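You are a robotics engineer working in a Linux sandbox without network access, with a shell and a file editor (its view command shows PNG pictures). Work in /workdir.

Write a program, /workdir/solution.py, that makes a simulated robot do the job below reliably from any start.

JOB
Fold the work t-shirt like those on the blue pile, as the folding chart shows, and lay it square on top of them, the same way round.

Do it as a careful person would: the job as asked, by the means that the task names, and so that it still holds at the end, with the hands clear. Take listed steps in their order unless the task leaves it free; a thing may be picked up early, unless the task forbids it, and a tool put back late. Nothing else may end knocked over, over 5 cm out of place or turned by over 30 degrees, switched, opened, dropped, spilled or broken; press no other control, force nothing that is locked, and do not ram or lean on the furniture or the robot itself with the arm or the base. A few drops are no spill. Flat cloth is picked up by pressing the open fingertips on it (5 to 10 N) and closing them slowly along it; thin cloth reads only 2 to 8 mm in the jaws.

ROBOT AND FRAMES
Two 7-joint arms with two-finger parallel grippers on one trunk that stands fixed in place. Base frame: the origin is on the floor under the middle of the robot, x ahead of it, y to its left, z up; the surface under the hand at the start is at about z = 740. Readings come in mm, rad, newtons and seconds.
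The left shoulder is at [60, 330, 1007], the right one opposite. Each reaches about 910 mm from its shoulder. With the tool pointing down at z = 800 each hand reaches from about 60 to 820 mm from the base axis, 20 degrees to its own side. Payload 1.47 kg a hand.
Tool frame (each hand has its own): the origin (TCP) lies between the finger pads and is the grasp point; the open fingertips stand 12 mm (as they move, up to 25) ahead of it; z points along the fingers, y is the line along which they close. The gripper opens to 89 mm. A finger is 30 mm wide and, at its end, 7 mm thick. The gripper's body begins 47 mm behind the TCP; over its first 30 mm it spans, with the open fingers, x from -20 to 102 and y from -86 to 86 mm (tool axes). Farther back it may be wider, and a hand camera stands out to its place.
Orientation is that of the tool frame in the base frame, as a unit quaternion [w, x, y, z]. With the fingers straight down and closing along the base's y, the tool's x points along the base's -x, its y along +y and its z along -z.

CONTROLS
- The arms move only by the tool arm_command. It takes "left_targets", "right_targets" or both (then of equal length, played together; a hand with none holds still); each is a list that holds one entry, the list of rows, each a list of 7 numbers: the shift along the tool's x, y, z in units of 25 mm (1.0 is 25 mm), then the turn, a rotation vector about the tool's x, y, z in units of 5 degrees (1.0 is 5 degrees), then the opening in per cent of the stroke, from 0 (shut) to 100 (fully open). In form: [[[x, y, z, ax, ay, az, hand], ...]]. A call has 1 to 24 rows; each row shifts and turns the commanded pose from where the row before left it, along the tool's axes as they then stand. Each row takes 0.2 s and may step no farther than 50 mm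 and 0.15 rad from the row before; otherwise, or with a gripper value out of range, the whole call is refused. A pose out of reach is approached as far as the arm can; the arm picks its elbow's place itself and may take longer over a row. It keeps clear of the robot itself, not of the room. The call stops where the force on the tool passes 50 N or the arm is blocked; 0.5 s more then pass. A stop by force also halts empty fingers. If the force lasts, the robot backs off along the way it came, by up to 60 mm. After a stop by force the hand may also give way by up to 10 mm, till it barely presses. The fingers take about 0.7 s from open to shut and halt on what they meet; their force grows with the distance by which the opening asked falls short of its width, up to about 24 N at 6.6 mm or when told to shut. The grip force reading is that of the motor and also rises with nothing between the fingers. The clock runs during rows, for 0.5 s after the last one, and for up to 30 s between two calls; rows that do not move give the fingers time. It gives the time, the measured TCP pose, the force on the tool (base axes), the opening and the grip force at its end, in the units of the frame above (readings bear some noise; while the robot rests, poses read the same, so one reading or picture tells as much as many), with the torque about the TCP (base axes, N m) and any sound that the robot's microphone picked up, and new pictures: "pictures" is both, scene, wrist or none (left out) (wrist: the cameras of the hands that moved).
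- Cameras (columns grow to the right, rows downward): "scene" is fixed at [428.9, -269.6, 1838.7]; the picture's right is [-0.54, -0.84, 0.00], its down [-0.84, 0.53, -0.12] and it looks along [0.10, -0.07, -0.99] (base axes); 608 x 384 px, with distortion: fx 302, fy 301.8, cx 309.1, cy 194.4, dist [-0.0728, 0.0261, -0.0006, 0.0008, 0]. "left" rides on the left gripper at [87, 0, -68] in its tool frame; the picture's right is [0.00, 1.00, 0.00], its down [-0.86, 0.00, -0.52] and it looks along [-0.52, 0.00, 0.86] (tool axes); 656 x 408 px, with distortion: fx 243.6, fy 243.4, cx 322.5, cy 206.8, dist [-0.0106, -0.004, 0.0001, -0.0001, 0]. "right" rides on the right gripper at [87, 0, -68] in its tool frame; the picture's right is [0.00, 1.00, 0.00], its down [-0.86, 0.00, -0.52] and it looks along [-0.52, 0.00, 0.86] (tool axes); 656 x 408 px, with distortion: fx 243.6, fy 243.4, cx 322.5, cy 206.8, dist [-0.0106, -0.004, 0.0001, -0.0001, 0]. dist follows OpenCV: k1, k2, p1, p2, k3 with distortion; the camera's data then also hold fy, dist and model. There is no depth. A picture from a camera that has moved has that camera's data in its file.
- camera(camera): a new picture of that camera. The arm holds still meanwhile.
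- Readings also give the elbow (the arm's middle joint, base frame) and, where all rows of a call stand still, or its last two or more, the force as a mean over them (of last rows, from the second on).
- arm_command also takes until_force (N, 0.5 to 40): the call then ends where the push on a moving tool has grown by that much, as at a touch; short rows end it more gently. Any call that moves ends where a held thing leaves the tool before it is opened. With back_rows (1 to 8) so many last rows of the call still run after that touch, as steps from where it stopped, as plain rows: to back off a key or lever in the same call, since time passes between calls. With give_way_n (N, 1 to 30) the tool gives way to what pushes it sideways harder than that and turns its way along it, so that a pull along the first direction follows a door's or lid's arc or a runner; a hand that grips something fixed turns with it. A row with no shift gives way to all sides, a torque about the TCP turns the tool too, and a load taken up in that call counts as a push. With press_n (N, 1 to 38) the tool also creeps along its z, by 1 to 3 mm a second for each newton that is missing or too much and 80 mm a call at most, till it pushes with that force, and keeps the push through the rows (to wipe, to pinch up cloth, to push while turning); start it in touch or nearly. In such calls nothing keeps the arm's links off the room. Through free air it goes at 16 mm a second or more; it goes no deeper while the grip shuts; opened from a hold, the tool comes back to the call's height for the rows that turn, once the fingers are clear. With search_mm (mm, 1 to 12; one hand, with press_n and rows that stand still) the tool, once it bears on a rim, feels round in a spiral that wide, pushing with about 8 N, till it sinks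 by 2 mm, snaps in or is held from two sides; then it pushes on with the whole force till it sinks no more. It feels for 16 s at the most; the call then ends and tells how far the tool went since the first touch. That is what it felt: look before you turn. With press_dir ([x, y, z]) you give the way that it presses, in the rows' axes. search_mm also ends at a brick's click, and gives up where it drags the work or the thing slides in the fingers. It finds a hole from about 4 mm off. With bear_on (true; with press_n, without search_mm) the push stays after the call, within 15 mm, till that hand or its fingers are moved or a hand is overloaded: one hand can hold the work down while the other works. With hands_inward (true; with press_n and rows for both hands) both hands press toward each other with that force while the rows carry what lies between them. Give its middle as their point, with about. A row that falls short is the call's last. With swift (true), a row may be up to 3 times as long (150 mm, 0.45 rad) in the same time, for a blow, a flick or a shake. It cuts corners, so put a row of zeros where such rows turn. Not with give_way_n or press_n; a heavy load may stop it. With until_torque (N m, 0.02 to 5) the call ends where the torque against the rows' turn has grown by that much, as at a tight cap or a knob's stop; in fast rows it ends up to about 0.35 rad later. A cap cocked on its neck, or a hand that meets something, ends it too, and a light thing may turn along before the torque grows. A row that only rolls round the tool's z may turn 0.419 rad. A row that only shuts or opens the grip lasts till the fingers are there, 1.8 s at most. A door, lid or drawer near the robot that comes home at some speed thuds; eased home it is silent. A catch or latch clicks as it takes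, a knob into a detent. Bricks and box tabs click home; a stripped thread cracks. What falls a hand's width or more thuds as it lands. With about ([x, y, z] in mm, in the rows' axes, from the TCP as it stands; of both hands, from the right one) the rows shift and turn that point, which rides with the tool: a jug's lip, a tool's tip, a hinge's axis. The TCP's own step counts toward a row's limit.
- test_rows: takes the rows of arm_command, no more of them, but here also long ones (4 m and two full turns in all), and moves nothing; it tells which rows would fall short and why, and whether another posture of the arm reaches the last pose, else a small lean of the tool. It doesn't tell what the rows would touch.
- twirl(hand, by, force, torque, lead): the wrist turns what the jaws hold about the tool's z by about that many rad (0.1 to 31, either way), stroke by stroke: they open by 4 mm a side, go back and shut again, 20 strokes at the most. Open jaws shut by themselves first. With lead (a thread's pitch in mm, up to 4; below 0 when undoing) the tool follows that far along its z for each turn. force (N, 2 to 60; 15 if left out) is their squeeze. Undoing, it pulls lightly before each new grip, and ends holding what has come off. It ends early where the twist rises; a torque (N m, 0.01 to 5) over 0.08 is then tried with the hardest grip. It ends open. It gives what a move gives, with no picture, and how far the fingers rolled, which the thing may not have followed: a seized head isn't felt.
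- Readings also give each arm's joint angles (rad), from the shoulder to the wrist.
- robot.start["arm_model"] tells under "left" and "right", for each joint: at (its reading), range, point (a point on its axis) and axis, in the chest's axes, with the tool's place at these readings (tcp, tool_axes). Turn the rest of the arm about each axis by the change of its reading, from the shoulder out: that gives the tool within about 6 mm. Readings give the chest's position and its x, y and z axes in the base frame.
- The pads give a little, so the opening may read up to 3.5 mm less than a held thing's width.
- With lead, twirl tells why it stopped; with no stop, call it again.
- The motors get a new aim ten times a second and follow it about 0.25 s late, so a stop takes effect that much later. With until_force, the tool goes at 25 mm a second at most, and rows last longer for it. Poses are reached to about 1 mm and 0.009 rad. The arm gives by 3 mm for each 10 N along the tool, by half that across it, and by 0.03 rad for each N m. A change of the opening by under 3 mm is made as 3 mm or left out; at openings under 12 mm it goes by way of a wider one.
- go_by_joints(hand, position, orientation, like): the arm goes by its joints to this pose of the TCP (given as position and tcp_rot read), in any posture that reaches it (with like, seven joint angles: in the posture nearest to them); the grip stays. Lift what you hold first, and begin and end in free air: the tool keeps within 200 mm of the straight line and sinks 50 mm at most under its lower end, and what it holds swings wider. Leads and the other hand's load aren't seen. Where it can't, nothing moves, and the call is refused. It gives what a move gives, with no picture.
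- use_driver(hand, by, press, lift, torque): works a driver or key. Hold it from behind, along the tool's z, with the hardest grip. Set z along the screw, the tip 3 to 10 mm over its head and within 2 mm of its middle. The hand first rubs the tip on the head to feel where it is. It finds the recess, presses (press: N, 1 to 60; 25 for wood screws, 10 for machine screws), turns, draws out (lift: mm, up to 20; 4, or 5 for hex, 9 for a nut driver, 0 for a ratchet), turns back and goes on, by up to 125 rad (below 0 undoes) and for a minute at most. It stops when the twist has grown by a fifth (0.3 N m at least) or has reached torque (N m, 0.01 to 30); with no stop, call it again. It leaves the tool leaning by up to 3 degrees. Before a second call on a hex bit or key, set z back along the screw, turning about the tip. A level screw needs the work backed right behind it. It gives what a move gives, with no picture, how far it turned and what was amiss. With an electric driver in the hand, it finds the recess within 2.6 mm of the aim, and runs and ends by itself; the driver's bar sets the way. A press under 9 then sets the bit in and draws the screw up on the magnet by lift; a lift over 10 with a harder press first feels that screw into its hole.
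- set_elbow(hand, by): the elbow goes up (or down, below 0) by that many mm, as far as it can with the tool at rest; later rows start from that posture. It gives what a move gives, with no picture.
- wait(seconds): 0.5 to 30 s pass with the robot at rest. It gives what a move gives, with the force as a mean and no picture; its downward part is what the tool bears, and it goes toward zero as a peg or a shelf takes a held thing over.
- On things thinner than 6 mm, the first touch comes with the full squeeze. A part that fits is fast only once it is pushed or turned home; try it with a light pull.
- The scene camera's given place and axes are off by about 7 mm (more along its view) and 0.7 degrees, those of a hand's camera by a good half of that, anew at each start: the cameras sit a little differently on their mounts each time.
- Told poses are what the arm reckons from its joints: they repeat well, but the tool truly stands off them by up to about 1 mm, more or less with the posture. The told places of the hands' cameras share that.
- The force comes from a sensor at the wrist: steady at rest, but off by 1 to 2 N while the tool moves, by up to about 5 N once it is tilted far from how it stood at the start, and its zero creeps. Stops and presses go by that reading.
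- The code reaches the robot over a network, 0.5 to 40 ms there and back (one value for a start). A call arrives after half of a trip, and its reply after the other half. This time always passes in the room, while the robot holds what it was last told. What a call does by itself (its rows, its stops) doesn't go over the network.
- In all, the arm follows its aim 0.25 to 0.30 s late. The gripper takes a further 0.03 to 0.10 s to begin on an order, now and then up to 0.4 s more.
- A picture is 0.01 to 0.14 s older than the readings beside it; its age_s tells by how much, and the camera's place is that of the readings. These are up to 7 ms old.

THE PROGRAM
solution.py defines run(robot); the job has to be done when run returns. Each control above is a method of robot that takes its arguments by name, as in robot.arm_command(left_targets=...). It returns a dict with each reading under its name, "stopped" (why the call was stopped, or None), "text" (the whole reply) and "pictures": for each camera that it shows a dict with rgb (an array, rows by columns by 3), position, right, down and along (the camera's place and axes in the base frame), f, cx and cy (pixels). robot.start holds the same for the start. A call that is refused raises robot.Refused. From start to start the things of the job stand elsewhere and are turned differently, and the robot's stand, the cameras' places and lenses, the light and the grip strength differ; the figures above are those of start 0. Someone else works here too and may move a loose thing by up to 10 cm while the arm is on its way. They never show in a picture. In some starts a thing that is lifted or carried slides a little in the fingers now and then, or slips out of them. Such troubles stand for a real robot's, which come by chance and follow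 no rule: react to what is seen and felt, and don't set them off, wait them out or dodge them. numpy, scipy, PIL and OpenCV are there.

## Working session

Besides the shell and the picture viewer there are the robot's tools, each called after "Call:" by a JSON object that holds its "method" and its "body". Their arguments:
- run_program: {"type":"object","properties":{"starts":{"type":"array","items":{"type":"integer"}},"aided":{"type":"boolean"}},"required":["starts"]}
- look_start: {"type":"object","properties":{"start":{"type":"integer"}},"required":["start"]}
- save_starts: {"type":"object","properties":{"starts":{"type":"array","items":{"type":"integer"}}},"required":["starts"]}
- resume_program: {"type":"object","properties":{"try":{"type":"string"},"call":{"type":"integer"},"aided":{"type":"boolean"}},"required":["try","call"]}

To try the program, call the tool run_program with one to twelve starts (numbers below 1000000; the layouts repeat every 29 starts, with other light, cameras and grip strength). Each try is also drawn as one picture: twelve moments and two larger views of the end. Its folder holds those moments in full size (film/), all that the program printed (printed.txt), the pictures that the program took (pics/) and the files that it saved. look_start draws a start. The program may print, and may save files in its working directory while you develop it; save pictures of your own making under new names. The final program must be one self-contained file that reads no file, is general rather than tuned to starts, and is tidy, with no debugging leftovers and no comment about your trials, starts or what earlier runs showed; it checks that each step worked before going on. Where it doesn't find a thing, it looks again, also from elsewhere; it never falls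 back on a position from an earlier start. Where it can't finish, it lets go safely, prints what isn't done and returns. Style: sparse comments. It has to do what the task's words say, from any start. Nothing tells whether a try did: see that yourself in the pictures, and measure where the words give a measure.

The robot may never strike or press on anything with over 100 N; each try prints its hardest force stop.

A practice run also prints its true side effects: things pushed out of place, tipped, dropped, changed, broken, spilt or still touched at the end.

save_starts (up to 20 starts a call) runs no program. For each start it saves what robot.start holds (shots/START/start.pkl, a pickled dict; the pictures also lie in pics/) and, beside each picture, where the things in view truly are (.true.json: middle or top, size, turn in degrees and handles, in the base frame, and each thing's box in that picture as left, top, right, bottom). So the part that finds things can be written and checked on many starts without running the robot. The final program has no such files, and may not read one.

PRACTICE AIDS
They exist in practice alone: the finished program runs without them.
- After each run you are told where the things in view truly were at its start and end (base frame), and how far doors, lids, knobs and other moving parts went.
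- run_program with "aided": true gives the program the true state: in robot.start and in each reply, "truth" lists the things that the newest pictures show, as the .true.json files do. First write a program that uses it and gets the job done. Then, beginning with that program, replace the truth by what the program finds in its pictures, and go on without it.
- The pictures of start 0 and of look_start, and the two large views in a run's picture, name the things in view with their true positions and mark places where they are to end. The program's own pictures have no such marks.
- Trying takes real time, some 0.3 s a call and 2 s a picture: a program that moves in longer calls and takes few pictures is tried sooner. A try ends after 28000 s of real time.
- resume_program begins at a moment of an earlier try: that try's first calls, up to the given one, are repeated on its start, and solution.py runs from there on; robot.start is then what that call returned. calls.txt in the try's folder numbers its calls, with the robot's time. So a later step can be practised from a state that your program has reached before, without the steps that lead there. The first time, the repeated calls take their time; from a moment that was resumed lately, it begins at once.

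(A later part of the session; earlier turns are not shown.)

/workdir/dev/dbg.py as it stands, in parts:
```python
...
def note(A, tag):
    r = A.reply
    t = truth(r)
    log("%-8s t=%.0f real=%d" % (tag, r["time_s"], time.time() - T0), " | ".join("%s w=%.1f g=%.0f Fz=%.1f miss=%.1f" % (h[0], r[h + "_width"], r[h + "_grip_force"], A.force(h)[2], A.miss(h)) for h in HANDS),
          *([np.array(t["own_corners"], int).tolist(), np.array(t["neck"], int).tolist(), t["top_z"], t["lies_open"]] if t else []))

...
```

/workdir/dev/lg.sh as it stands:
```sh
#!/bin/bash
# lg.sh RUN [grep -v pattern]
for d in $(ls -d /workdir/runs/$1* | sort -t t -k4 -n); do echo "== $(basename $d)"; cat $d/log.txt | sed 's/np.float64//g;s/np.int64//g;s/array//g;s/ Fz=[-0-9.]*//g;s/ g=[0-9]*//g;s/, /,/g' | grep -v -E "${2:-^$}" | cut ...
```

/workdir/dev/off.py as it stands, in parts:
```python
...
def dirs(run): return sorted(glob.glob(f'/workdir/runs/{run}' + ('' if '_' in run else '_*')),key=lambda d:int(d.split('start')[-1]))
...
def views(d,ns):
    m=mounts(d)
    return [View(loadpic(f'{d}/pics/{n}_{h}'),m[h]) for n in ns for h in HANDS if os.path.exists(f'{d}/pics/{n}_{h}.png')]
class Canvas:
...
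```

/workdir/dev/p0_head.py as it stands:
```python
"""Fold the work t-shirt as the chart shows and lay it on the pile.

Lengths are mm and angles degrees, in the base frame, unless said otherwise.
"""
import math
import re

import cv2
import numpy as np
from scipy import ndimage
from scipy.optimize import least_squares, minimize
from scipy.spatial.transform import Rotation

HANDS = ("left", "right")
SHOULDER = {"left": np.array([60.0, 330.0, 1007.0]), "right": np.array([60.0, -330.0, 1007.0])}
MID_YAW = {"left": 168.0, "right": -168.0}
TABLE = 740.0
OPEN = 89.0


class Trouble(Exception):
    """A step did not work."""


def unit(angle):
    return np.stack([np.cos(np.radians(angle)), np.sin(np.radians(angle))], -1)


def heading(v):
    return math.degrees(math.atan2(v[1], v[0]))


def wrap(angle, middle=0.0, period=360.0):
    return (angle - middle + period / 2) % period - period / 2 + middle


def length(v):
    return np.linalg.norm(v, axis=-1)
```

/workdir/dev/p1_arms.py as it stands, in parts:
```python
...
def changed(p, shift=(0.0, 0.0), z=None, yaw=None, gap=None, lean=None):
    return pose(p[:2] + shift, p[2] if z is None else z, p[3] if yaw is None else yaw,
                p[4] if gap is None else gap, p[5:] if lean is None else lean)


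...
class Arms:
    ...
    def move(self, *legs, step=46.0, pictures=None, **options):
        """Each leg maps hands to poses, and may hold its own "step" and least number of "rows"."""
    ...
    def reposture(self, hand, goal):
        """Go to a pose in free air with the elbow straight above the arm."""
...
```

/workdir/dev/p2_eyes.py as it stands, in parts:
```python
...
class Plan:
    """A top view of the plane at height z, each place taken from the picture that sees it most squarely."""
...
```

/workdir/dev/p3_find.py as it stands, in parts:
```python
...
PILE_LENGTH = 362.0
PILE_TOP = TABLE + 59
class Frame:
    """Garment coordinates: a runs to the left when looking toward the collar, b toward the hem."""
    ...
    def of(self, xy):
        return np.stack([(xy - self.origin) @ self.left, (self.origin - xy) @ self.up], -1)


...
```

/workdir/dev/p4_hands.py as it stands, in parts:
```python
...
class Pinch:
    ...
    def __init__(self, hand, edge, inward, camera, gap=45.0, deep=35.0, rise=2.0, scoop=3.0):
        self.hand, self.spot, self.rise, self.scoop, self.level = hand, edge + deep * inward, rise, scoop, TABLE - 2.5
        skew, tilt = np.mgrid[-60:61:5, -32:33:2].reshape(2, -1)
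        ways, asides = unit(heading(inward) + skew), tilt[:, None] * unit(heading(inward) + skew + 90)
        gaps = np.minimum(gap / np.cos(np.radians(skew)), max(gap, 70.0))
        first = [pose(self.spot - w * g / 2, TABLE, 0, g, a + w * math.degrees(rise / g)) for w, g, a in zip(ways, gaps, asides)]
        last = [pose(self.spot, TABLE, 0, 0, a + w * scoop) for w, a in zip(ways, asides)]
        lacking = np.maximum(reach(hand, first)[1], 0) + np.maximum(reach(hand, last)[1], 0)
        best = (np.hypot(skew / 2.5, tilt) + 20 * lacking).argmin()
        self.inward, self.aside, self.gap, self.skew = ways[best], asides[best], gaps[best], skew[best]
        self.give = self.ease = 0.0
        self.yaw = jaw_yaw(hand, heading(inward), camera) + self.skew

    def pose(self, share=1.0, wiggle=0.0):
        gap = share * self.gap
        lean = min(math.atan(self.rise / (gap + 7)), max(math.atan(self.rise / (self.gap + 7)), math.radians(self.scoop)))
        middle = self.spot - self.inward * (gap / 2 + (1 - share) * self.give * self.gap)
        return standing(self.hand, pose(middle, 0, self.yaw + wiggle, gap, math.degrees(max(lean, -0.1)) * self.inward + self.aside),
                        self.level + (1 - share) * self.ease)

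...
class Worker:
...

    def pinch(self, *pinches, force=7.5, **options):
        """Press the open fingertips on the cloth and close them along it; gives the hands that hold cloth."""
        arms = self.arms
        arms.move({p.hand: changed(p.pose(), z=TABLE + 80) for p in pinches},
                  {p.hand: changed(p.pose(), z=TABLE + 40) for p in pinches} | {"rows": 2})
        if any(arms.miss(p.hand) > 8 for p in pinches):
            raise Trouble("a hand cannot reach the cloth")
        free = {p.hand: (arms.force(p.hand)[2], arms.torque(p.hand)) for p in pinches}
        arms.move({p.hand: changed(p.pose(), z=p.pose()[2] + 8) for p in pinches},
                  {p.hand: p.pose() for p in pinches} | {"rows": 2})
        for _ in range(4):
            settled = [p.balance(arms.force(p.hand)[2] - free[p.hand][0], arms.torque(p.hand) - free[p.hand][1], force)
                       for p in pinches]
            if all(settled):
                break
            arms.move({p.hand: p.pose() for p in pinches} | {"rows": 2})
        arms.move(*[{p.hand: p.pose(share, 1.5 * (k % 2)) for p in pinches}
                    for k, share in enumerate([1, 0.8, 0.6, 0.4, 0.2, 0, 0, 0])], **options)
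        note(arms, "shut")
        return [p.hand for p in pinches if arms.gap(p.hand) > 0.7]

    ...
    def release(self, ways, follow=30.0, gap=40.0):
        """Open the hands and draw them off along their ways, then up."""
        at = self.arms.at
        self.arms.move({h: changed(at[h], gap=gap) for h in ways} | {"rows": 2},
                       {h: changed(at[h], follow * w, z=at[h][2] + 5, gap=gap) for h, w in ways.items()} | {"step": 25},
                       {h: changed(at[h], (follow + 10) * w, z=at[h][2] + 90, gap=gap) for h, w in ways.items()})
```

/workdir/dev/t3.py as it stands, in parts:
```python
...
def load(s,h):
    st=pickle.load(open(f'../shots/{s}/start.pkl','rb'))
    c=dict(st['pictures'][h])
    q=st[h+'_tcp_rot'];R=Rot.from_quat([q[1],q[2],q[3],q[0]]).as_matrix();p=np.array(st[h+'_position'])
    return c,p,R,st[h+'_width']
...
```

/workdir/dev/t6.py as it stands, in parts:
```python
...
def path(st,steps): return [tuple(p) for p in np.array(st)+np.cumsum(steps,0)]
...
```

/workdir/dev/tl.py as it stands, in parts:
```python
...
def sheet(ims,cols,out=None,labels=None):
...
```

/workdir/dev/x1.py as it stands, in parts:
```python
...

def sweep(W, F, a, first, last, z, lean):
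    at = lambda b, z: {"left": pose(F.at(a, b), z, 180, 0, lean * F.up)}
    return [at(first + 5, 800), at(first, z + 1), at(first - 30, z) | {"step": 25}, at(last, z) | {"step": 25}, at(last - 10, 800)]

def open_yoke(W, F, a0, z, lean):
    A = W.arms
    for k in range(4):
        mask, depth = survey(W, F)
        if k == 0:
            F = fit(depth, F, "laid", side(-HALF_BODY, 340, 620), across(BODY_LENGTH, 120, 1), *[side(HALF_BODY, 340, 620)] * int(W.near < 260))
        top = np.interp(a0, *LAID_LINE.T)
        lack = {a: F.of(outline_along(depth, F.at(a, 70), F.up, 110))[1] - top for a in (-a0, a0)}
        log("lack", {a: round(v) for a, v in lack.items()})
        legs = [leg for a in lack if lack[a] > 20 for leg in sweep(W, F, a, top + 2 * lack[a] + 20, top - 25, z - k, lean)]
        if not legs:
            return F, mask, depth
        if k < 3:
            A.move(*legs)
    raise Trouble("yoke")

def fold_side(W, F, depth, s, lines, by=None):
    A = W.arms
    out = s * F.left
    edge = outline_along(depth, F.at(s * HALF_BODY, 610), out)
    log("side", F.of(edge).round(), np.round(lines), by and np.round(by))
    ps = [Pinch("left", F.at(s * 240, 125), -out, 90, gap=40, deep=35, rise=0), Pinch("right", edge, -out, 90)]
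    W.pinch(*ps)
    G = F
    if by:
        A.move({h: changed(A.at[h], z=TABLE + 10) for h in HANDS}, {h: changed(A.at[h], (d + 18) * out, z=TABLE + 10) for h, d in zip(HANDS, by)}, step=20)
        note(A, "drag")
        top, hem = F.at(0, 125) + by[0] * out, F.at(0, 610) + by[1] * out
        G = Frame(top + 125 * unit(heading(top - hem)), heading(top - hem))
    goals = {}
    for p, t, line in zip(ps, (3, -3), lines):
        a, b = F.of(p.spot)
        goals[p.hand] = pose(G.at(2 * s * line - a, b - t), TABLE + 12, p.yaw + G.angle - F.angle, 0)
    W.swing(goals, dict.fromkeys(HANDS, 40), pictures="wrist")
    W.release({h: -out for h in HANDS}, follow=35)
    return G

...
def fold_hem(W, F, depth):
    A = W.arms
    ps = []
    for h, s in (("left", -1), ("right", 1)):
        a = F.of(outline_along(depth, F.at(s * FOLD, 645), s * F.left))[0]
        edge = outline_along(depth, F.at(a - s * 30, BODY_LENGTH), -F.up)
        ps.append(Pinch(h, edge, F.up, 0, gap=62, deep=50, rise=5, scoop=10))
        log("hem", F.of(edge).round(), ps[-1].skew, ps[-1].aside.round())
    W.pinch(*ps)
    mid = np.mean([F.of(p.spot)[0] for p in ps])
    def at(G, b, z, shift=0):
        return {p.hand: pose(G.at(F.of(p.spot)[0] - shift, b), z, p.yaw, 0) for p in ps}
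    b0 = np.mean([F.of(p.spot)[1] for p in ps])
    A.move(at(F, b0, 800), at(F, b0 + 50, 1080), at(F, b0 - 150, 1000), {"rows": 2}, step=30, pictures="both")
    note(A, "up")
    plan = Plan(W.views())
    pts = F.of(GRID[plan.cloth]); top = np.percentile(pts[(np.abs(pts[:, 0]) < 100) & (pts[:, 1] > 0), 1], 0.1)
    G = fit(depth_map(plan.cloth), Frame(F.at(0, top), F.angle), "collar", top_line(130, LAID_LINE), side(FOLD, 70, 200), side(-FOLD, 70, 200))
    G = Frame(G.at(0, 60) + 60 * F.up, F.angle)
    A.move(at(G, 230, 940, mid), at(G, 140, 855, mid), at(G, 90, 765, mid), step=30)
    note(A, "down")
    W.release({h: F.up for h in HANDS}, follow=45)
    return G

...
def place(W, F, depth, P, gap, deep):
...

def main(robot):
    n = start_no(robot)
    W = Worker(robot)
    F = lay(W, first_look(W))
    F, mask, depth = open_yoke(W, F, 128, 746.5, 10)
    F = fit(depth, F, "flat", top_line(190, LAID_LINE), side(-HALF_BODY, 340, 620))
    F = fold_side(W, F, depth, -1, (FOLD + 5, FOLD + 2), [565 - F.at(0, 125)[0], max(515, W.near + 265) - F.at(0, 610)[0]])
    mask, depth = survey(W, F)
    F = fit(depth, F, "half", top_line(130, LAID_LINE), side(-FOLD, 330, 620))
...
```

Call:
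{"method": "run_program", "body": {"starts": [0,22,7,3,10,4], "aided": true}}

```text
start 0: the program ran to its end; ended at 67 s after 35 calls; force stops 0; side effects: none; picture: runs/031_start0/film.png
truly, at the start (base frame, mm): work t-shirt middle [579.0, -48.0, 751.0], its own corners (two of the hem, then the upper outer ends) [[728.0, -12.0, 766.0], [469.0, 47.0, 790.0], [733.0, -321.0, 741.0], [420.0, 236.0, 741.0]], the middle of its top edge [742.0, 61.0, 742.0], 47% lying open; folded work t-shirt middle [526.0, -617.0, 789.0], turned -86.0 degrees; folded work t-shirt middle [541.0, -610.0, 769.0], turned -85.0 degrees; folded work t-shirt middle [535.0, -609.0, 749.0], turned -88.0 degrees
truly, at the end (base frame, mm): work t-shirt middle [579.0, -48.0, 751.0], its own corners (two of the hem, then the upper outer ends) [[728.0, -12.0, 766.0], [469.0, 47.0, 790.0], [733.0, -321.0, 741.0], [420.0, 236.0, 741.0]], the middle of its top edge [742.0, 61.0, 742.0], 47% lying open

start 22: the program ran to its end; ended at 62 s after 35 calls; force stops 1, the hardest at 50 N; side effects: none; picture: runs/031_start22/film.png
truly, at the start (base frame, mm): work t-shirt middle [447.0, -110.0, 751.0], its own corners (two of the hem, then the upper outer ends) [[600.0, -95.0, 766.0], [351.0, -1.0, 790.0], [562.0, -402.0, 741.0], [329.0, 193.0, 741.0]], the middle of its top edge [624.0, -25.0, 742.0], 47% lying open
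truly, at the end (base frame, mm): work t-shirt middle [447.0, -110.0, 751.0], its own corners (two of the hem, then the upper outer ends) [[600.0, -95.0, 766.0], [351.0, -1.0, 790.0], [562.0, -402.0, 741.0], [329.0, 193.0, 741.0]], the middle of its top edge [624.0, -25.0, 742.0], 47% lying open

start 7: the program ran to its end; ended at 62 s after 35 calls; force stops 0; side effects: none; picture: runs/031_start7/film.png
truly, at the start (base frame, mm): work t-shirt middle [440.0, 14.0, 751.0], its own corners (two of the hem, then the upper outer ends) [[594.0, 18.0, 766.0], [352.0, 128.0, 790.0], [537.0, -285.0, 741.0], [342.0, 323.0, 741.0]], the middle of its top edge [623.0, 87.0, 742.0], 47% lying open; folded work t-shirt middle [469.0, -556.0, 789.0], turned -85.0 degrees; folded work t-shirt middle [484.0, -548.0, 769.0], turned -84.0 degrees; folded work t-shirt middle [478.0, -546.0, 749.0], turned -87.0 degrees
truly, at the end (base frame, mm): work t-shirt middle [440.0, 14.0, 751.0], its own corners (two of the hem, then the upper outer ends) [[594.0, 18.0, 766.0], [352.0, 128.0, 790.0], [537.0, -285.0, 741.0], [342.0, 323.0, 741.0]], the middle of its top edge [623.0, 87.0, 742.0], 47% lying open

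start 3: the program ran to its end; ended at 60 s after 35 calls; force stops 0; side effects: none; picture: runs/031_start3/film.png
truly, at the start (base frame, mm): work t-shirt middle [570.0, -8.0, 751.0], its own corners (two of the hem, then the upper outer ends) [[717.0, 35.0, 766.0], [455.0, 81.0, 790.0], [738.0, -273.0, 741.0], [397.0, 267.0, 741.0]], the middle of its top edge [728.0, 109.0, 742.0], 47% lying open
truly, at the end (base frame, mm): work t-shirt middle [570.0, -8.0, 751.0], its own corners (two of the hem, then the upper outer ends) [[717.0, 35.0, 766.0], [455.0, 81.0, 790.0], [738.0, -273.0, 741.0], [397.0, 267.0, 741.0]], the middle of its top edge [728.0, 109.0, 742.0], 47% lying open

start 10: the program ran to its end; ended at 64 s after 35 calls; force stops 0; side effects: none; picture: runs/031_start10/film.png
truly, at the start (base frame, mm): work t-shirt middle [418.0, 57.0, 751.0], its own corners (two of the hem, then the upper outer ends) [[569.0, 84.0, 766.0], [313.0, 158.0, 790.0], [557.0, -224.0, 741.0], [275.0, 349.0, 741.0]], the middle of its top edge [587.0, 157.0, 742.0], 47% lying open; folded work t-shirt middle [414.0, -558.0, 789.0], turned -92.0 degrees; folded work t-shirt middle [431.0, -559.0, 769.0], turned -90.0 degrees; folding chart middle [761.0, -555.0, 875.0], turned -92.0 degrees; folded work t-shirt middle [425.0, -556.0, 749.0], turned -93.0 degrees
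truly, at the end (base frame, mm): work t-shirt middle [418.0, 57.0, 751.0], its own corners (two of the hem, then the upper outer ends) [[569.0, 84.0, 766.0], [313.0, 158.0, 790.0], [557.0, -224.0, 741.0], [275.0, 349.0, 741.0]], the middle of its top edge [587.0, 157.0, 742.0], 47% lying open

start 4: the program ran to its end; ended at 63 s after 35 calls; force stops 0; side effects: none; picture: runs/031_start4/film.png
truly, at the start (base frame, mm): work t-shirt middle [469.0, 15.0, 751.0], its own corners (two of the hem, then the upper outer ends) [[619.0, 46.0, 766.0], [362.0, 113.0, 790.0], [615.0, -263.0, 741.0], [319.0, 303.0, 741.0]], the middle of its top edge [636.0, 118.0, 742.0], 47% lying open
truly, at the end (base frame, mm): work t-shirt middle [469.0, 15.0, 751.0], its own corners (two of the hem, then the upper outer ends) [[619.0, 46.0, 766.0], [362.0, 113.0, 790.0], [615.0, -263.0, 741.0], [319.0, 303.0, 741.0]], the middle of its top edge [636.0, 118.0, 742.0], 47% lying open
```

```bash
cd /workdir/dev; for s in 0 22 7 3 10 4; do echo == $s; grep -v -E "stops so far|push|stop left|^shut|TROUBLE| done" ../runs/031_start$s/log.txt | cut -c1-150; done
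```

```text
== 0
0.5 0 3 {}
      [1.9 0.5 6.2] [379.1 419.5 764.6]
      [0.5 0.8 5.7] [345.4 419.6 764.6]
      [1.9 0.9 5.9] [401.4 419.9 764.7]
      [1.8 0.8 6.5] [362.3 420.3 764.5]
      [ 0.7 -0.8  6.7] [378.3 420.3 764.7]
== 22
0.25 0 3 {}
      [-2.9  0.   9.1] [387.2 419.6 764.7]
      [-3.   0.3  7.3] [355.1 419.9 764.7]
      [-1.1  1.   7.1] [411.4 420.3 764.6]
      [0.9 0.7 6.7] [372.8 420.1 764.6]
  ! t=60.9 stopped in row 7 (left hand): the force on the tool passed its limit at 50 N (the readings are from after the stop); the commanded pose is 
      [-1.7 -0.1  2.6] [385.9 420.1 764.3]
== 7
0 0 3 {'press_n': 7}
      [-2.8  0.4  5.3] [398.4 420.4 765.1]
      [-2.5  1.1  4.5] [366.4 420.4 765. ]
      [-2.4 -0.2  4.5] [421.5 420.6 765.1]
      [-7.4  0.8 10.5] [378.4 420.4 764.9]
      [-6.9  0.2  9.5] [396.3 420.6 765. ]
== 3
0 1.5 0 {}
      [-5.2  0.   8.5] [396.6 420.1 764. ]
      [-3.9  0.   6. ] [365.5 419.4 764.1]
      [-5.8  0.1  7.5] [420.1 420.1 764.2]
      [-3.6 -0.2  5.5] [380.5 420.2 764.5]
      [-2.2  1.   4.8] [398.2 420.4 764.3]
== 10
0.25 1 0 {}
      [-3.1  1.6  5.2] [386.5 419.4 764.6]
      [-0.6 -0.2  4.1] [355.  419.7 764.7]
      [-2.1 -0.3  4.9] [409.6 419.3 764.7]
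      [-3.7  1.   8.3] [370.1 419.8 764.5]
      [-1.9 -0.9  5.3] [386.8 419.8 764.7]
== 4
0.25 0 3 {'press_n': 7}
      [-4.   1.6 11.1] [388.3 420.6 764.3]
      [-3.8  1.4  8.1] [355.4 420.7 764.6]
      [-2.7 -0.6  8.4] [411.  420.5 764.6]
      [-1.8 -0.1  6.6] [371.  420.1 764.6]
      [-1.5  0.6  7.7] [388.1 419.8 764.5]
```

```bash
cd /workdir/dev && python3 - <<'EOF'
s=open('p4_hands.py').read()
s=s.replace("""        self.give = self.ease = 0.0
""","""        # Sliding outward under load close to the shoulder would wedge the arm.
        radial = self.spot - SHOULDER[hand][:2]
        self.wedges = length(radial) < 470 and radial @ self.inward > 0.5 * length(radial)
        self.give, self.ease, self.scoop = (0.3, 1.0, 0.0) if self.wedges else (0.0, 0.0, scoop)
        self.grip = self.spot - self.give * self.gap * self.inward
""")
s=s.replace("def pinch(self, *pinches, force=7.5, **options):","def pinch(self, *pinches, force=7.5):")
s=s.replace("0.2, 0, 0, 0])], **options)","0.2, 0, 0, 0])],\n                  **({\"press_n\": force} if any(p.wedges for p in pinches) else {}))")
open('p4_hands.py','w').write(s)
s=open('x1.py').read()
a=s.index("def sweep"); b=s.index("def open_yoke")
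s=s[:a]+'''def sweep(W, F, a, top, lack, z):
    at = lambda b, z, lean: {"left": pose(F.at(a, b), z, 180, 0, lean * F.up)}
    first, high = top + 2 * lack + 20, z + 0.14 * lack
    return [at(first + 5, 800, 10), at(first, z + 1, 10), at(top + 1.6 * lack, z, 10) | {"step": 25}, at(top + 0.9 * lack, high, 5) | {"step": 25},
            at(top - 25, high - 2, -10) | {"step": 25}, at(top - 35, 800, 0)]

'''+s[b:]
s=s.replace("sweep(W, F, a, top + 2 * lack[a] + 20, top - 25, z - k, lean)","sweep(W, F, a, top, lack[a], z - 0.5 * k)")
s=s.replace('''    W.pinch(*ps)
    mid = np.mean([F.of(p.spot)[0] for p in ps])
    def at(G, b, z, shift=0):
        return {p.hand: pose(G.at(F.of(p.spot)[0] - shift, b), z, p.yaw, 0) for p in ps}
''','''    for p in ps[::-1]:
        A.reposture(p.hand, changed(p.pose(), z=980))
    W.pinch(*ps)
    mid = np.mean([F.of(p.spot)[0] for p in ps])
    def at(G, b, z, shift=0, lean=0):
        return {p.hand: pose(G.at(F.of(p.spot)[0] - shift, b), z, p.yaw, 0, lean * F.up * (p.hand == "right")) for p in ps}
''')
s=s.replace("at(F, b0 + 50, 1080), at(F, b0 - 150, 1000)","at(F, b0 + 50, 1080, 0, 25), at(F, b0 - 150, 1000, 0, 25)")
s=s.replace("at(G, 230, 940, mid), at(G, 140, 855, mid), at(G, 90, 765, mid)","at(G, 230, 940, mid, 25), at(G, 140, 855, mid, 25), at(G, 90, 765, mid, 12)")
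a=s.index("    W.pinch(*ps)\n    b0 = np.mean([F.of(p.spot)[1] for p in ps])\n    def at(G, b, z, flip=1)"); b=s.index("def main")
s=s[:a]+'''    for p in ps:
        A.reposture(p.hand, changed(p.pose(), (0, -150 * (p.hand == "right")), z=900))
    W.pinch(*ps)
    b0 = np.mean([F.of(p.spot)[1] for p in ps])
    turn = wrap(P.angle + 180 - F.angle, 90)
    def at(mid, t, z, lean=0):
        G = Frame(mid, F.angle + t * turn)
        return {p.hand: pose(G.at(F.of(p.spot)[0], (1 - 2 * t) * (F.of(p.spot)[1] - b0)), z, p.yaw + t * turn, 0, lean * G.up * (p.hand == "right")) for p in ps}
    hang = 355 - b0
    high, start = PILE_TOP + hang + 50, PILE_LENGTH + 15
    above = F.at(0, b0 + 180)
    A.move(at(F.at(0, b0), 0, 800, 5), at(F.at(0, b0 + 80), 0.1, 930, 25), at(above, 0.25, high, 25), step=30, pictures="scene")
    note(A, "lifted")
    A.move(*[at(above * (1 - t) + t * P.at(0, start) + (50 * math.sin(math.pi * t), 0), 0.25 + 0.75 * t, high, max(25 - 60 * t, 0)) for t in np.linspace(0.2, 1, 5)], {"rows": 4}, step=30, pictures="both")
    note(A, "carried")
    A.move(at(P.at(0, start), 1, PILE_TOP + hang + 5), at(P.at(0, b0 + 45), 1, PILE_TOP + 50), at(P.at(0, b0), 1, PILE_TOP + 18), step=25, pictures="both")
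    note(A, "placed")
    W.release({h: P.up for h in HANDS}, follow=deep + 5)

'''+s[b:]
s=s.replace("""        a, b = F.of(p.spot)
        goals[p.hand] = pose(G.at(2 * s * line - a, b - t)""","""        a, b = F.of((p.spot + p.grip) / 2)
        goals[p.hand] = pose(G.at(2 * s * line - a, b - t)""")
open('x1.py','w').write(s)
EOF
./mk.sh p0_head.py p1_arms.py p2_eyes.py p3_find.py p4_hands.py dbg.py x1.py tail.py
N=12 python3 mock.py 027_start22 "['000','005','006','019','031','031','045','045','055','063','069','005','005','005','072','072','072','072','072','005','005']"
```

```text
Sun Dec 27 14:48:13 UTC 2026
hem [107. 658.] 0 [-0. -0.]
collar [546. 304.] 85.3 0.78
pile [ 445. -666.] -5.9 0.84
pile [ 445. -666.] -5.9 0.84
pile [ 445. -666.] -5.9 0.84
centred [548. 301.] 87.2
edges [[145, -158], [142, -139], [148, -127]]
length [(336.0), (345.0), (342.0)]
corner [-107.   11.] 0 [ 0. -0.]
corner [115.  18.] 10 [6. 1.]
pile [ 445. -666.] -5.9 0.84
pile [ 445. -666.] -5.9 0.84
mock time 201
```

Call:
{"method": "run_program", "body": {"starts": [0,22,7,3,10,4], "aided": true}}

```text
start 0: the program ran to its end; ended at 251 s after 87 calls; force stops 0; side effects: none; picture: runs/032_start0/film.png
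truly, at the start (base frame, mm): work t-shirt middle [579.0, -48.0, 751.0], its own corners (two of the hem, then the upper outer ends) [[728.0, -12.0, 766.0], [469.0, 47.0, 790.0], [733.0, -321.0, 741.0], [420.0, 236.0, 741.0]], the middle of its top edge [742.0, 61.0, 742.0], 47% lying open; folded work t-shirt middle [526.0, -617.0, 789.0], turned -86.0 degrees; folded work t-shirt middle [541.0, -610.0, 769.0], turned -85.0 degrees; folded work t-shirt middle [535.0, -609.0, 749.0], turned -88.0 degrees
truly, at the end (base frame, mm): work t-shirt middle [524.0, -622.0, 812.0], its own corners (two of the hem, then the upper outer ends) [[687.0, -523.0, 814.0], [676.0, -628.0, 813.0], [517.0, -580.0, 808.0], [551.0, -645.0, 816.0]], the middle of its top edge [669.0, -604.0, 808.0], 26% lying open; folded work t-shirt middle [532.0, -609.0, 789.0], turned -86.0 degrees; folded work t-shirt middle [547.0, -601.0, 769.0], turned -85.0 degrees

start 22: the program ran to its end; ended at 238 s after 81 calls; force stops 0; side effects: none; picture: runs/032_start22/film.png
truly, at the start (base frame, mm): work t-shirt middle [447.0, -110.0, 751.0], its own corners (two of the hem, then the upper outer ends) [[600.0, -95.0, 766.0], [351.0, -1.0, 790.0], [562.0, -402.0, 741.0], [329.0, 193.0, 741.0]], the middle of its top edge [624.0, -25.0, 742.0], 47% lying open
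truly, at the end (base frame, mm): work t-shirt middle [420.0, -668.0, 812.0], its own corners (two of the hem, then the upper outer ends) [[588.0, -612.0, 820.0], [551.0, -747.0, 825.0], [455.0, -613.0, 811.0], [433.0, -719.0, 812.0]], the middle of its top edge [572.0, -684.0, 812.0], 26% lying open; folded work t-shirt middle [442.0, -661.0, 789.0], turned -96.0 degrees; folded work t-shirt middle [459.0, -667.0, 769.0], turned -95.0 degrees

start 7: the program ran to its end; ended at 241 s after 88 calls; force stops 0; side effects: none; picture: runs/032_start7/film.png
truly, at the start (base frame, mm): work t-shirt middle [440.0, 14.0, 751.0], its own corners (two of the hem, then the upper outer ends) [[594.0, 18.0, 766.0], [352.0, 128.0, 790.0], [537.0, -285.0, 741.0], [342.0, 323.0, 741.0]], the middle of its top edge [623.0, 87.0, 742.0], 47% lying open; folded work t-shirt middle [469.0, -556.0, 789.0], turned -85.0 degrees; folded work t-shirt middle [484.0, -548.0, 769.0], turned -84.0 degrees; folded work t-shirt middle [478.0, -546.0, 749.0], turned -87.0 degrees
truly, at the end (base frame, mm): work t-shirt middle [452.0, -553.0, 814.0], its own corners (two of the hem, then the upper outer ends) [[629.0, -455.0, 815.0], [621.0, -589.0, 819.0], [436.0, -513.0, 804.0], [449.0, -591.0, 815.0]], the middle of its top edge [594.0, -537.0, 818.0], 26% lying open; folded work t-shirt middle [475.0, -548.0, 789.0], turned -85.0 degrees; folded work t-shirt middle [491.0, -538.0, 769.0], turned -84.0 degrees

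start 3: the program ran to its end; ended at 248 s after 88 calls; force stops 0; side effects: none; picture: runs/032_start3/film.png
truly, at the start (base frame, mm): work t-shirt middle [570.0, -8.0, 751.0], its own corners (two of the hem, then the upper outer ends) [[717.0, 35.0, 766.0], [455.0, 81.0, 790.0], [738.0, -273.0, 741.0], [397.0, 267.0, 741.0]], the middle of its top edge [728.0, 109.0, 742.0], 47% lying open
truly, at the end (base frame, mm): work t-shirt middle [533.0, -523.0, 816.0], its own corners (two of the hem, then the upper outer ends) [[702.0, -437.0, 813.0], [653.0, -555.0, 809.0], [522.0, -478.0, 807.0], [558.0, -564.0, 808.0]], the middle of its top edge [680.0, -503.0, 823.0], 25% lying open; folded work t-shirt middle [570.0, -525.0, 789.0], turned -83.0 degrees; folded work t-shirt middle [584.0, -517.0, 769.0], turned -82.0 degrees

start 10: the program ran to its end; ended at 240 s after 82 calls; force stops 0; side effects: none; picture: runs/032_start10/film.png
truly, at the start (base frame, mm): work t-shirt middle [418.0, 57.0, 751.0], its own corners (two of the hem, then the upper outer ends) [[569.0, 84.0, 766.0], [313.0, 158.0, 790.0], [557.0, -224.0, 741.0], [275.0, 349.0, 741.0]], the middle of its top edge [587.0, 157.0, 742.0], 47% lying open; folded work t-shirt middle [414.0, -558.0, 789.0], turned -92.0 degrees; folded work t-shirt middle [431.0, -559.0, 769.0], turned -90.0 degrees; folding chart middle [761.0, -555.0, 875.0], turned -92.0 degrees; folded work t-shirt middle [425.0, -556.0, 749.0], turned -93.0 degrees
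truly, at the end (base frame, mm): work t-shirt middle [398.0, -555.0, 811.0], its own corners (two of the hem, then the upper outer ends) [[549.0, -492.0, 809.0], [554.0, -598.0, 819.0], [392.0, -513.0, 805.0], [412.0, -571.0, 808.0]], the middle of its top edge [548.0, -565.0, 821.0], 28% lying open; folded work t-shirt middle [414.0, -551.0, 789.0], turned -92.0 degrees; folded work t-shirt middle [431.0, -551.0, 769.0], turned -91.0 degrees

start 4: the program ran to its end; ended at 245 s after 88 calls; force stops 0; side effects: none; picture: runs/032_start4/film.png
truly, at the start (base frame, mm): work t-shirt middle [469.0, 15.0, 751.0], its own corners (two of the hem, then the upper outer ends) [[619.0, 46.0, 766.0], [362.0, 113.0, 790.0], [615.0, -263.0, 741.0], [319.0, 303.0, 741.0]], the middle of its top edge [636.0, 118.0, 742.0], 47% lying open
truly, at the end (base frame, mm): work t-shirt middle [404.0, -590.0, 812.0], its own corners (two of the hem, then the upper outer ends) [[584.0, -507.0, 809.0], [529.0, -617.0, 818.0], [406.0, -551.0, 804.0], [413.0, -630.0, 808.0]], the middle of its top edge [548.0, -584.0, 818.0], 26% lying open; folded work t-shirt middle [422.0, -569.0, 789.0], turned -93.0 degrees; folded work t-shirt middle [439.0, -571.0, 769.0], turned -92.0 degrees
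```

```bash
cd /workdir/dev && W=170 ./lg.sh 032 "push |^hang|^grips|^lay|^look|^  File|^    [ ~a-zA-Z]|^laid|^drag|^side|^flat|^half" | sed 's/ \[\[[0-9]*,[-0-9]*,[0-9]*\].*\] / /; s/ real=[0-9]*//' 
```

```text
== 032_start0
shut     t=27 l w=3.5 miss=7.1 | r w=4.0 miss=6.3 797.0 0.43
lack {-128: 74,128: 84}
lack {-128: 30,128: 8}
lack {-128: 10,128: 7}
shut     t=83 l w=4.0 miss=5.9 | r w=3.2 miss=6.7 768.0 0.83
shut     t=102 l w=2.4 miss=0.6 | r w=3.2 miss=4.6 770.0 0.74
sleeve 204 158
shut     t=118 l w=3.2 miss=6.3 | r w=88.8 miss=0.5 772.0 0.58
sleeve 216 172
shut     t=131 l w=3.5 miss=5.1 | r w=88.8 miss=0.6 772.0 0.56
centred [557. 525.] 92.3
edges [[139,-145],[144,-142],[148,-146],[144,-144],[133,-141]]
hem [-110.  672.] -20 [17. -5.]
hem [104. 664.] 0 [-0. -0.]
  ! t=148.3 left hand out of reach,approached as far as the arm can: row 15 (row 15: the arm would meet the other arm; short by 20.0 mm and 0.087 rad)
shut     t=155 l w=7.2 miss=7.3 | r w=6.7 miss=6.3 784.0 0.5
up       t=160 l w=6.4 miss=0.7 | r w=6.7 miss=0.6 1039.0 0.28
collar [569. 332.] 88.6 0.69
down     t=164 l w=6.4 miss=1.6 | r w=6.7 miss=1.5 803.0 0.28
pile [ 528. -614.] 4.1 0.89
pile [ 527. -616.] 4.3 0.79
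pushed   t=192 l w=88.8 miss=0.4 | r w=88.8 miss=1.3 788.0 0.28
pile [ 518. -231.] 5.1 0.91
centred [569. 329.] 90.9
edges [[139,-142],[141,-140],[144,-134]]
length [(334.0),(342.0),(340.0)]
corner [-108.   22.] 0 [0. 0.]
corner [108.  16.] 25 [11.  5.]
shut     t=217 l w=8.3 miss=10.4 | r w=8.0 miss=9.1 788.0 0.26
lifted   t=221 l w=7.2 miss=0.9 | r w=7.7 miss=0.8 1166.0 0.08
carried  t=226 l w=7.2 miss=2.1 | r w=7.2 miss=0.9 1166.0 0.07
placed   t=230 l w=7.7 miss=2.2 | r w=7.7 miss=2.0 863.0 0.23
pile [ 501. -230.] -172.4 0.58
on pile  t=238 l w=88.8 miss=2.4 | r w=88.8 miss=0.9 842.0 0.26
pushed   t=246 l w=88.8 miss=2.4 | r w=88.8 miss=3.2 841.0 0.26
pile [ 518. -625.] -177.0 0.63
end      t=251 l w=88.8 miss=2.4 | r w=88.8 miss=1.4 841.0 0.26
== 032_start10
shut     t=22 l w=3.7 miss=6.3 | r w=3.7 miss=6.0 796.0 0.44
lack {-128: 80,128: 84}
lack {-128: 47,128: 6}
lack {-128: 14,128: 6}
shut     t=81 l w=4.4 miss=6.6 | r w=4.4 miss=8.1 772.0 0.89
shut     t=98 l w=3.7 miss=1.3 | r w=3.7 miss=3.2 774.0 0.76
sleeve 187 171
shut     t=113 l w=3.9 miss=6.0 | r w=88.3 miss=0.8 776.0 0.59
sleeve 222 155
shut     t=124 l w=3.9 miss=3.3 | r w=88.3 miss=0.9 771.0 0.57
centred [580. 507.] 83.8
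edges [[145,-135],[140,-143],[142,-151],[148,-151],[146,-139]]
hem [-103.  654.] -10 [ 6. -2.]
hem [115. 670.] 0 [-0.  0.]
shut     t=144 l w=6.0 miss=6.5 | r w=6.4 miss=6.1 777.0 0.52
up       t=149 l w=4.8 miss=1.8 | r w=6.0 miss=2.0 1030.0 0.29
collar [559. 330.] 85.7 0.85
down     t=153 l w=4.8 miss=1.1 | r w=6.4 miss=0.7 793.0 0.28
pile [ 414. -555.] -0.8 0.92
pile [ 414. -555.] -1.1 0.91
pushed   t=179 l w=88.8 miss=0.6 | r w=87.2 miss=1.9 789.0 0.28
pile [ 411. -232.] -0.4 0.91
centred [565. 324.] 85.0
edges [[144,-146],[143,-145],[142,-153]]
length [(348.0),(358.0),(347.0)]
corner [-112.   24.] 0 [ 0. -0.]
corner [111.  17.] 25 [11.  4.]
shut     t=205 l w=9.9 miss=11.1 | r w=9.9 miss=6.9 792.0 0.25
lifted   t=209 l w=8.7 miss=0.6 | r w=9.2 miss=0.6 1162.0 0.07
carried  t=214 l w=8.7 miss=1.5 | r w=8.7 miss=0.8 1165.0 0.07
placed   t=219 l w=9.2 miss=1.4 | r w=9.2 miss=2.3 865.0 0.24
pile [ 409. -221.] 0.3 0.61
on pile  t=227 l w=88.8 miss=1.5 | r w=88.3 miss=0.7 853.0 0.28
pushed   t=235 l w=88.8 miss=1.3 | r w=88.8 miss=0.9 849.0 0.28
pile [ 412. -537.] -0.2 0.62
end      t=240 l w=88.8 miss=1.5 | r w=88.3 miss=0.8 849.0 0.28
== 032_start22
shut     t=22 l w=3.1 miss=6.5 | r w=3.1 miss=6.5 796.0 0.44
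lack {-128: 79,128: 82}
lack {-128: 33,128: 14}
lack {-128: 7,128: 14}
shut     t=81 l w=3.5 miss=4.5 | r w=3.8 miss=7.8 782.0 0.88
shut     t=99 l w=3.8 miss=1.2 | r w=2.8 miss=3.2 776.0 0.75
sleeve 215 176
shut     t=113 l w=3.5 miss=4.8 | r w=88.5 miss=0.7 777.0 0.59
sleeve 216 157
shut     t=123 l w=3.8 miss=3.4 | r w=88.5 miss=0.6 773.0 0.55
centred [573. 521.] 84.2
edges [[136,-138],[134,-137],[145,-132],[143,-142],[138,-149]]
hem [-120.  671.] -15 [ 7. -3.]
hem [109. 674.] 0 [-0.  0.]
shut     t=143 l w=4.9 miss=6.5 | r w=6.3 miss=5.6 776.0 0.5
up       t=148 l w=4.9 miss=0.8 | r w=5.9 miss=0.4 1031.0 0.28
collar [559. 331.] 83.3 0.75
down     t=152 l w=4.9 miss=0.9 | r w=5.9 miss=0.5 798.0 0.27
pile [ 445. -667.] -5.8 0.92
pile [ 446. -666.] -5.6 0.84
pushed   t=180 l w=88.9 miss=0.4 | r w=88.9 miss=1.5 785.0 0.27
pile [ 449. -230.] -4.6 0.93
centred [568. 326.] 81.6
edges [[148,-148],[137,-135],[138,-145]]
length [(346.0),(353.0),(350.0)]
corner [-106.   19.] 0 [ 0. -0.]
corner [109.  28.] 30 [11.  4.]
shut     t=203 l w=11.5 miss=11.0 | r w=6.6 miss=7.8 791.0 0.25
lifted   t=207 l w=10.1 miss=1.8 | r w=6.3 miss=0.6 1158.0 0.07
carried  t=212 l w=9.4 miss=1.3 | r w=6.3 miss=1.2 1161.0 0.08
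placed   t=217 l w=10.1 miss=1.2 | r w=6.6 miss=1.0 874.0 0.23
pile [ 449. -231.] -4.4 0.73
on pile  t=225 l w=88.5 miss=1.6 | r w=88.9 miss=0.6 844.0 0.26
pushed   t=234 l w=88.5 miss=1.5 | r w=88.9 miss=1.5 841.0 0.26
pile [ 436. -674.] -2.3 0.65
end      t=238 l w=88.5 miss=1.4 | r w=88.9 miss=1.2 842.0 0.26
== 032_start3
shut     t=26 l w=3.2 miss=7.8 | r w=5.2 miss=7.1 797.0 0.43
lack {-128: 66,128: 68}
lack {-128: 26,128: -4}
lack {-128: 4,128: -4}
shut     t=80 l w=3.6 miss=5.7 | r w=3.6 miss=7.7 771.0 0.84
shut     t=99 l w=3.2 miss=1.4 | r w=3.6 miss=5.4 770.0 0.73
sleeve 210 160
shut     t=113 l w=2.8 miss=6.0 | r w=88.8 miss=1.3 780.0 0.58
sleeve 217 169
shut     t=124 l w=3.6 miss=4.1 | r w=88.8 miss=1.3 779.0 0.56
centred [563. 535.] 91.1
edges [[132,-140],[136,-136],[145,-137],[144,-143],[132,-143]]
hem [-112.  674.] -20 [15. -5.]
hem [ 95. 667.] 0 [-0. -0.]
  ! t=142.8 left hand out of reach,approached as far as the arm can: row 15 (row 15: the arm would meet the other arm; short by 10.0 mm and 0.052 rad)
  ! t=144.3 left hand out of reach,approached as far as the arm can: row 1 (row 1: the arm would meet the other arm; short by 20.0 mm and 0.017 rad)
  ! t=146.3 left hand out of reach,approached as far as the arm can: row 3 (row 3: the arm would meet the other arm; short by 40.0 mm and 0.017 rad)
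shut     t=153 l w=6.0 miss=8.5 | r w=6.0 miss=6.4 777.0 0.49
up       t=159 l w=6.0 miss=0.5 | r w=4.8 miss=0.8 1029.0 0.28
collar [567. 351.] 90.0 0.8
down     t=162 l w=6.0 miss=0.6 | r w=5.2 miss=1.1 795.0 0.27
pile [ 561. -532.] 6.4 0.88
pile [ 560. -534.] 6.4 0.91
pushed   t=189 l w=88.4 miss=0.8 | r w=88.8 miss=0.6 793.0 0.28
pile [ 550. -214.] 7.9 0.91
centred [565. 347.] 92.0
edges [[142,-144],[144,-139],[137,-145]]
length [(347.0),(356.0),(347.0)]
corner [-108.   26.] 0 [0. 0.]
corner [106.  13.] 30 [10.  6.]
shut     t=214 l w=7.6 miss=10.8 | r w=6.4 miss=8.8 793.0 0.25
lifted   t=218 l w=6.8 miss=0.8 | r w=6.0 miss=1.1 1158.0 0.07
carried  t=224 l w=6.8 miss=0.6 | r w=4.0 miss=1.6 1161.0 0.07
placed   t=228 l w=6.8 miss=0.6 | r w=4.0 miss=1.2 861.0 0.23
pile [ 550. -210.] 7.4 0.7
on pile  t=236 l w=88.8 miss=0.4 | r w=88.8 miss=1.1 848.0 0.25
pushed   t=243 l w=88.8 miss=0.7 | r w=89.2 miss=3.6 846.0 0.25
pile [ 568. -521.] 6.5 0.72
end      t=248 l w=88.8 miss=1.0 | r w=88.8 miss=0.2 846.0 0.25
== 032_start4
shut     t=25 l w=4.1 miss=5.8 | r w=3.7 miss=6.1 796.0 0.44
lack {-128: 83,128: 79}
lack {-128: 35,128: 27}
lack {-128: 12,128: 4}
shut     t=87 l w=4.1 miss=6.2 | r w=4.4 miss=7.9 777.0 0.89
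shut     t=106 l w=4.1 miss=1.2 | r w=3.1 miss=3.3 770.0 0.76
sleeve 220 161
shut     t=121 l w=2.4 miss=6.7 | r w=88.7 miss=0.6 771.0 0.59
sleeve 213 158
shut     t=132 l w=4.1 miss=4.5 | r w=88.7 miss=0.6 772.0 0.56
centred [568. 512.] 85.2
edges [[139,-142],[138,-142],[146,-136],[146,-143],[137,-146]]
hem [-119.  672.] -10 [12. -3.]
hem [106. 672.] 0 [-0.  0.]
shut     t=153 l w=6.1 miss=7.1 | r w=6.1 miss=6.7 777.0 0.51
up       t=158 l w=6.1 miss=0.8 | r w=4.8 miss=1.9 1029.0 0.29
collar [556. 323.] 82.5 0.84
down     t=161 l w=6.1 miss=1.2 | r w=4.8 miss=2.1 798.0 0.28
pile [ 424. -571.] -1.8 0.92
pile [ 423. -571.] -1.9 0.91
pushed   t=187 l w=88.7 miss=1.4 | r w=87.0 miss=2.1 784.0 0.28
pile [ 423. -245.] -1.9 0.91
centred [564. 318.] 82.1
edges [[142,-138],[134,-144],[140,-144]]
length [(344.0),(356.0),(356.0)]
corner [-109.   21.] 0 [ 0. -0.]
corner [108.  22.] 30 [11.  5.]
shut     t=211 l w=8.2 miss=9.5 | r w=8.5 miss=7.6 795.0 0.25
lifted   t=215 l w=6.8 miss=0.2 | r w=8.2 miss=0.5 1172.0 0.07
carried  t=220 l w=6.8 miss=1.2 | r w=8.2 miss=0.7 1177.0 0.07
placed   t=224 l w=7.1 miss=1.8 | r w=8.2 miss=2.1 868.0 0.24
pile [ 423. -246.] -1.2 0.66
on pile  t=232 l w=88.7 miss=0.2 | r w=88.7 miss=1.1 841.0 0.26
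pushed   t=240 l w=88.7 miss=0.2 | r w=88.7 miss=1.7 841.0 0.26
pile [ 419. -571.] -2.7 0.65
end      t=245 l w=88.7 miss=0.1 | r w=88.7 miss=1.5 841.0 0.26
== 032_start7
shut     t=23 l w=3.1 miss=7.6 | r w=4.7 miss=5.1 796.0 0.44
lack {-128: 74,128: 80}
lack {-128: 36,128: 16}
lack {-128: 2,128: 12}
shut     t=79 l w=3.9 miss=6.5 | r w=3.5 miss=7.5 777.0 0.87
shut     t=101 l w=3.1 miss=1.4 | r w=3.5 miss=3.8 773.0 0.74
sleeve 214 178
shut     t=116 l w=2.3 miss=6.3 | r w=88.9 miss=1.1 775.0 0.59
sleeve 216 158
shut     t=127 l w=3.5 miss=4.1 | r w=88.9 miss=1.1 772.0 0.57
centred [583. 518.] 84.3
edges [[141,-137],[139,-142],[144,-143],[141,-138],[132,-147]]
hem [-114.  665.] -10 [10. -3.]
hem [ 98. 652.] 0 [-0.  0.]
  ! t=143.1 left hand out of reach,approached as far as the arm can: row 15 (row 15: the arm would meet the other arm; short by 30.0 mm and 0.122 rad)
  ! t=144.7 left hand out of reach,approached as far as the arm can: row 2 (row 2: the arm would meet the other arm; short by 19.0 mm and 0.035 rad)
shut     t=150 l w=7.0 miss=6.0 | r w=6.2 miss=7.1 784.0 0.5
up       t=156 l w=6.6 miss=0.8 | r w=5.1 miss=0.9 1036.0 0.28
collar [563. 326.] 83.6 0.82
down     t=159 l w=7.0 miss=1.4 | r w=5.1 miss=1.0 802.0 0.27
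pile [ 468. -555.] 5.4 0.92
pile [ 468. -555.] 5.4 0.92
pushed   t=184 l w=88.9 miss=0.3 | r w=87.0 miss=1.1 789.0 0.27
pile [ 461. -237.] 6.1 0.92
centred [557. 325.] 86.6
edges [[142,-143],[139,-144],[124,-135]]
length [(337.0),(349.0),(336.0)]
corner [-113.   25.] 0 [ 0. -0.]
corner [113.  19.] 25 [11.  4.]
shut     t=208 l w=9.0 miss=10.4 | r w=7.0 miss=8.7 797.0 0.25
lifted   t=212 l w=7.4 miss=1.5 | r w=6.2 miss=1.8 1172.0 0.07
carried  t=218 l w=7.0 miss=0.4 | r w=5.9 miss=1.6 1176.0 0.07
placed   t=222 l w=7.4 miss=2.8 | r w=6.2 miss=1.2 868.0 0.23
pile [ 460. -228.] 5.3 0.68
on pile  t=230 l w=88.9 miss=1.3 | r w=88.9 miss=1.1 850.0 0.26
pushed   t=237 l w=88.9 miss=1.3 | r w=88.9 miss=1.6 849.0 0.26
pile [ 474. -536.] 4.7 0.68
end      t=241 l w=88.9 miss=1.2 | r w=88.9 miss=0.9 849.0 0.26
```

```bash
cd /workdir/dev && cat > fin.py <<'EOF'
from off import *
# fin.py RUN [index]: right-hand top view of the pile, cropped round it
ims=[];labs=[]
for d in dirs(sys.argv[1]):
  for k in eval(sys.argv[2]) if len(sys.argv)>2 else [-1]:
    ps=[p for p in sorted(glob.glob(d+'/pics/*_right.json')) if json.load(open(p))['position'][2]>1200]
    g=os.path.basename(ps[k])[:3]
    v=[v for v in views(d,[g])][-1]
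    plan=Plan([v],float(os.environ.get('Z',810)))
    c=v.place[:2]
    ims.append(Canvas(plan,(c[0]-230,c[0]+230),(c[1]-200,c[1]+200),0.8).im);labs.append(os.path.basename(d)+'/'+g)
sheet(ims,int(os.environ.get('C',3)),'/workdir/v/a.png',labs)
EOF
python3 fin.py 032
```

```text
(no output)
```

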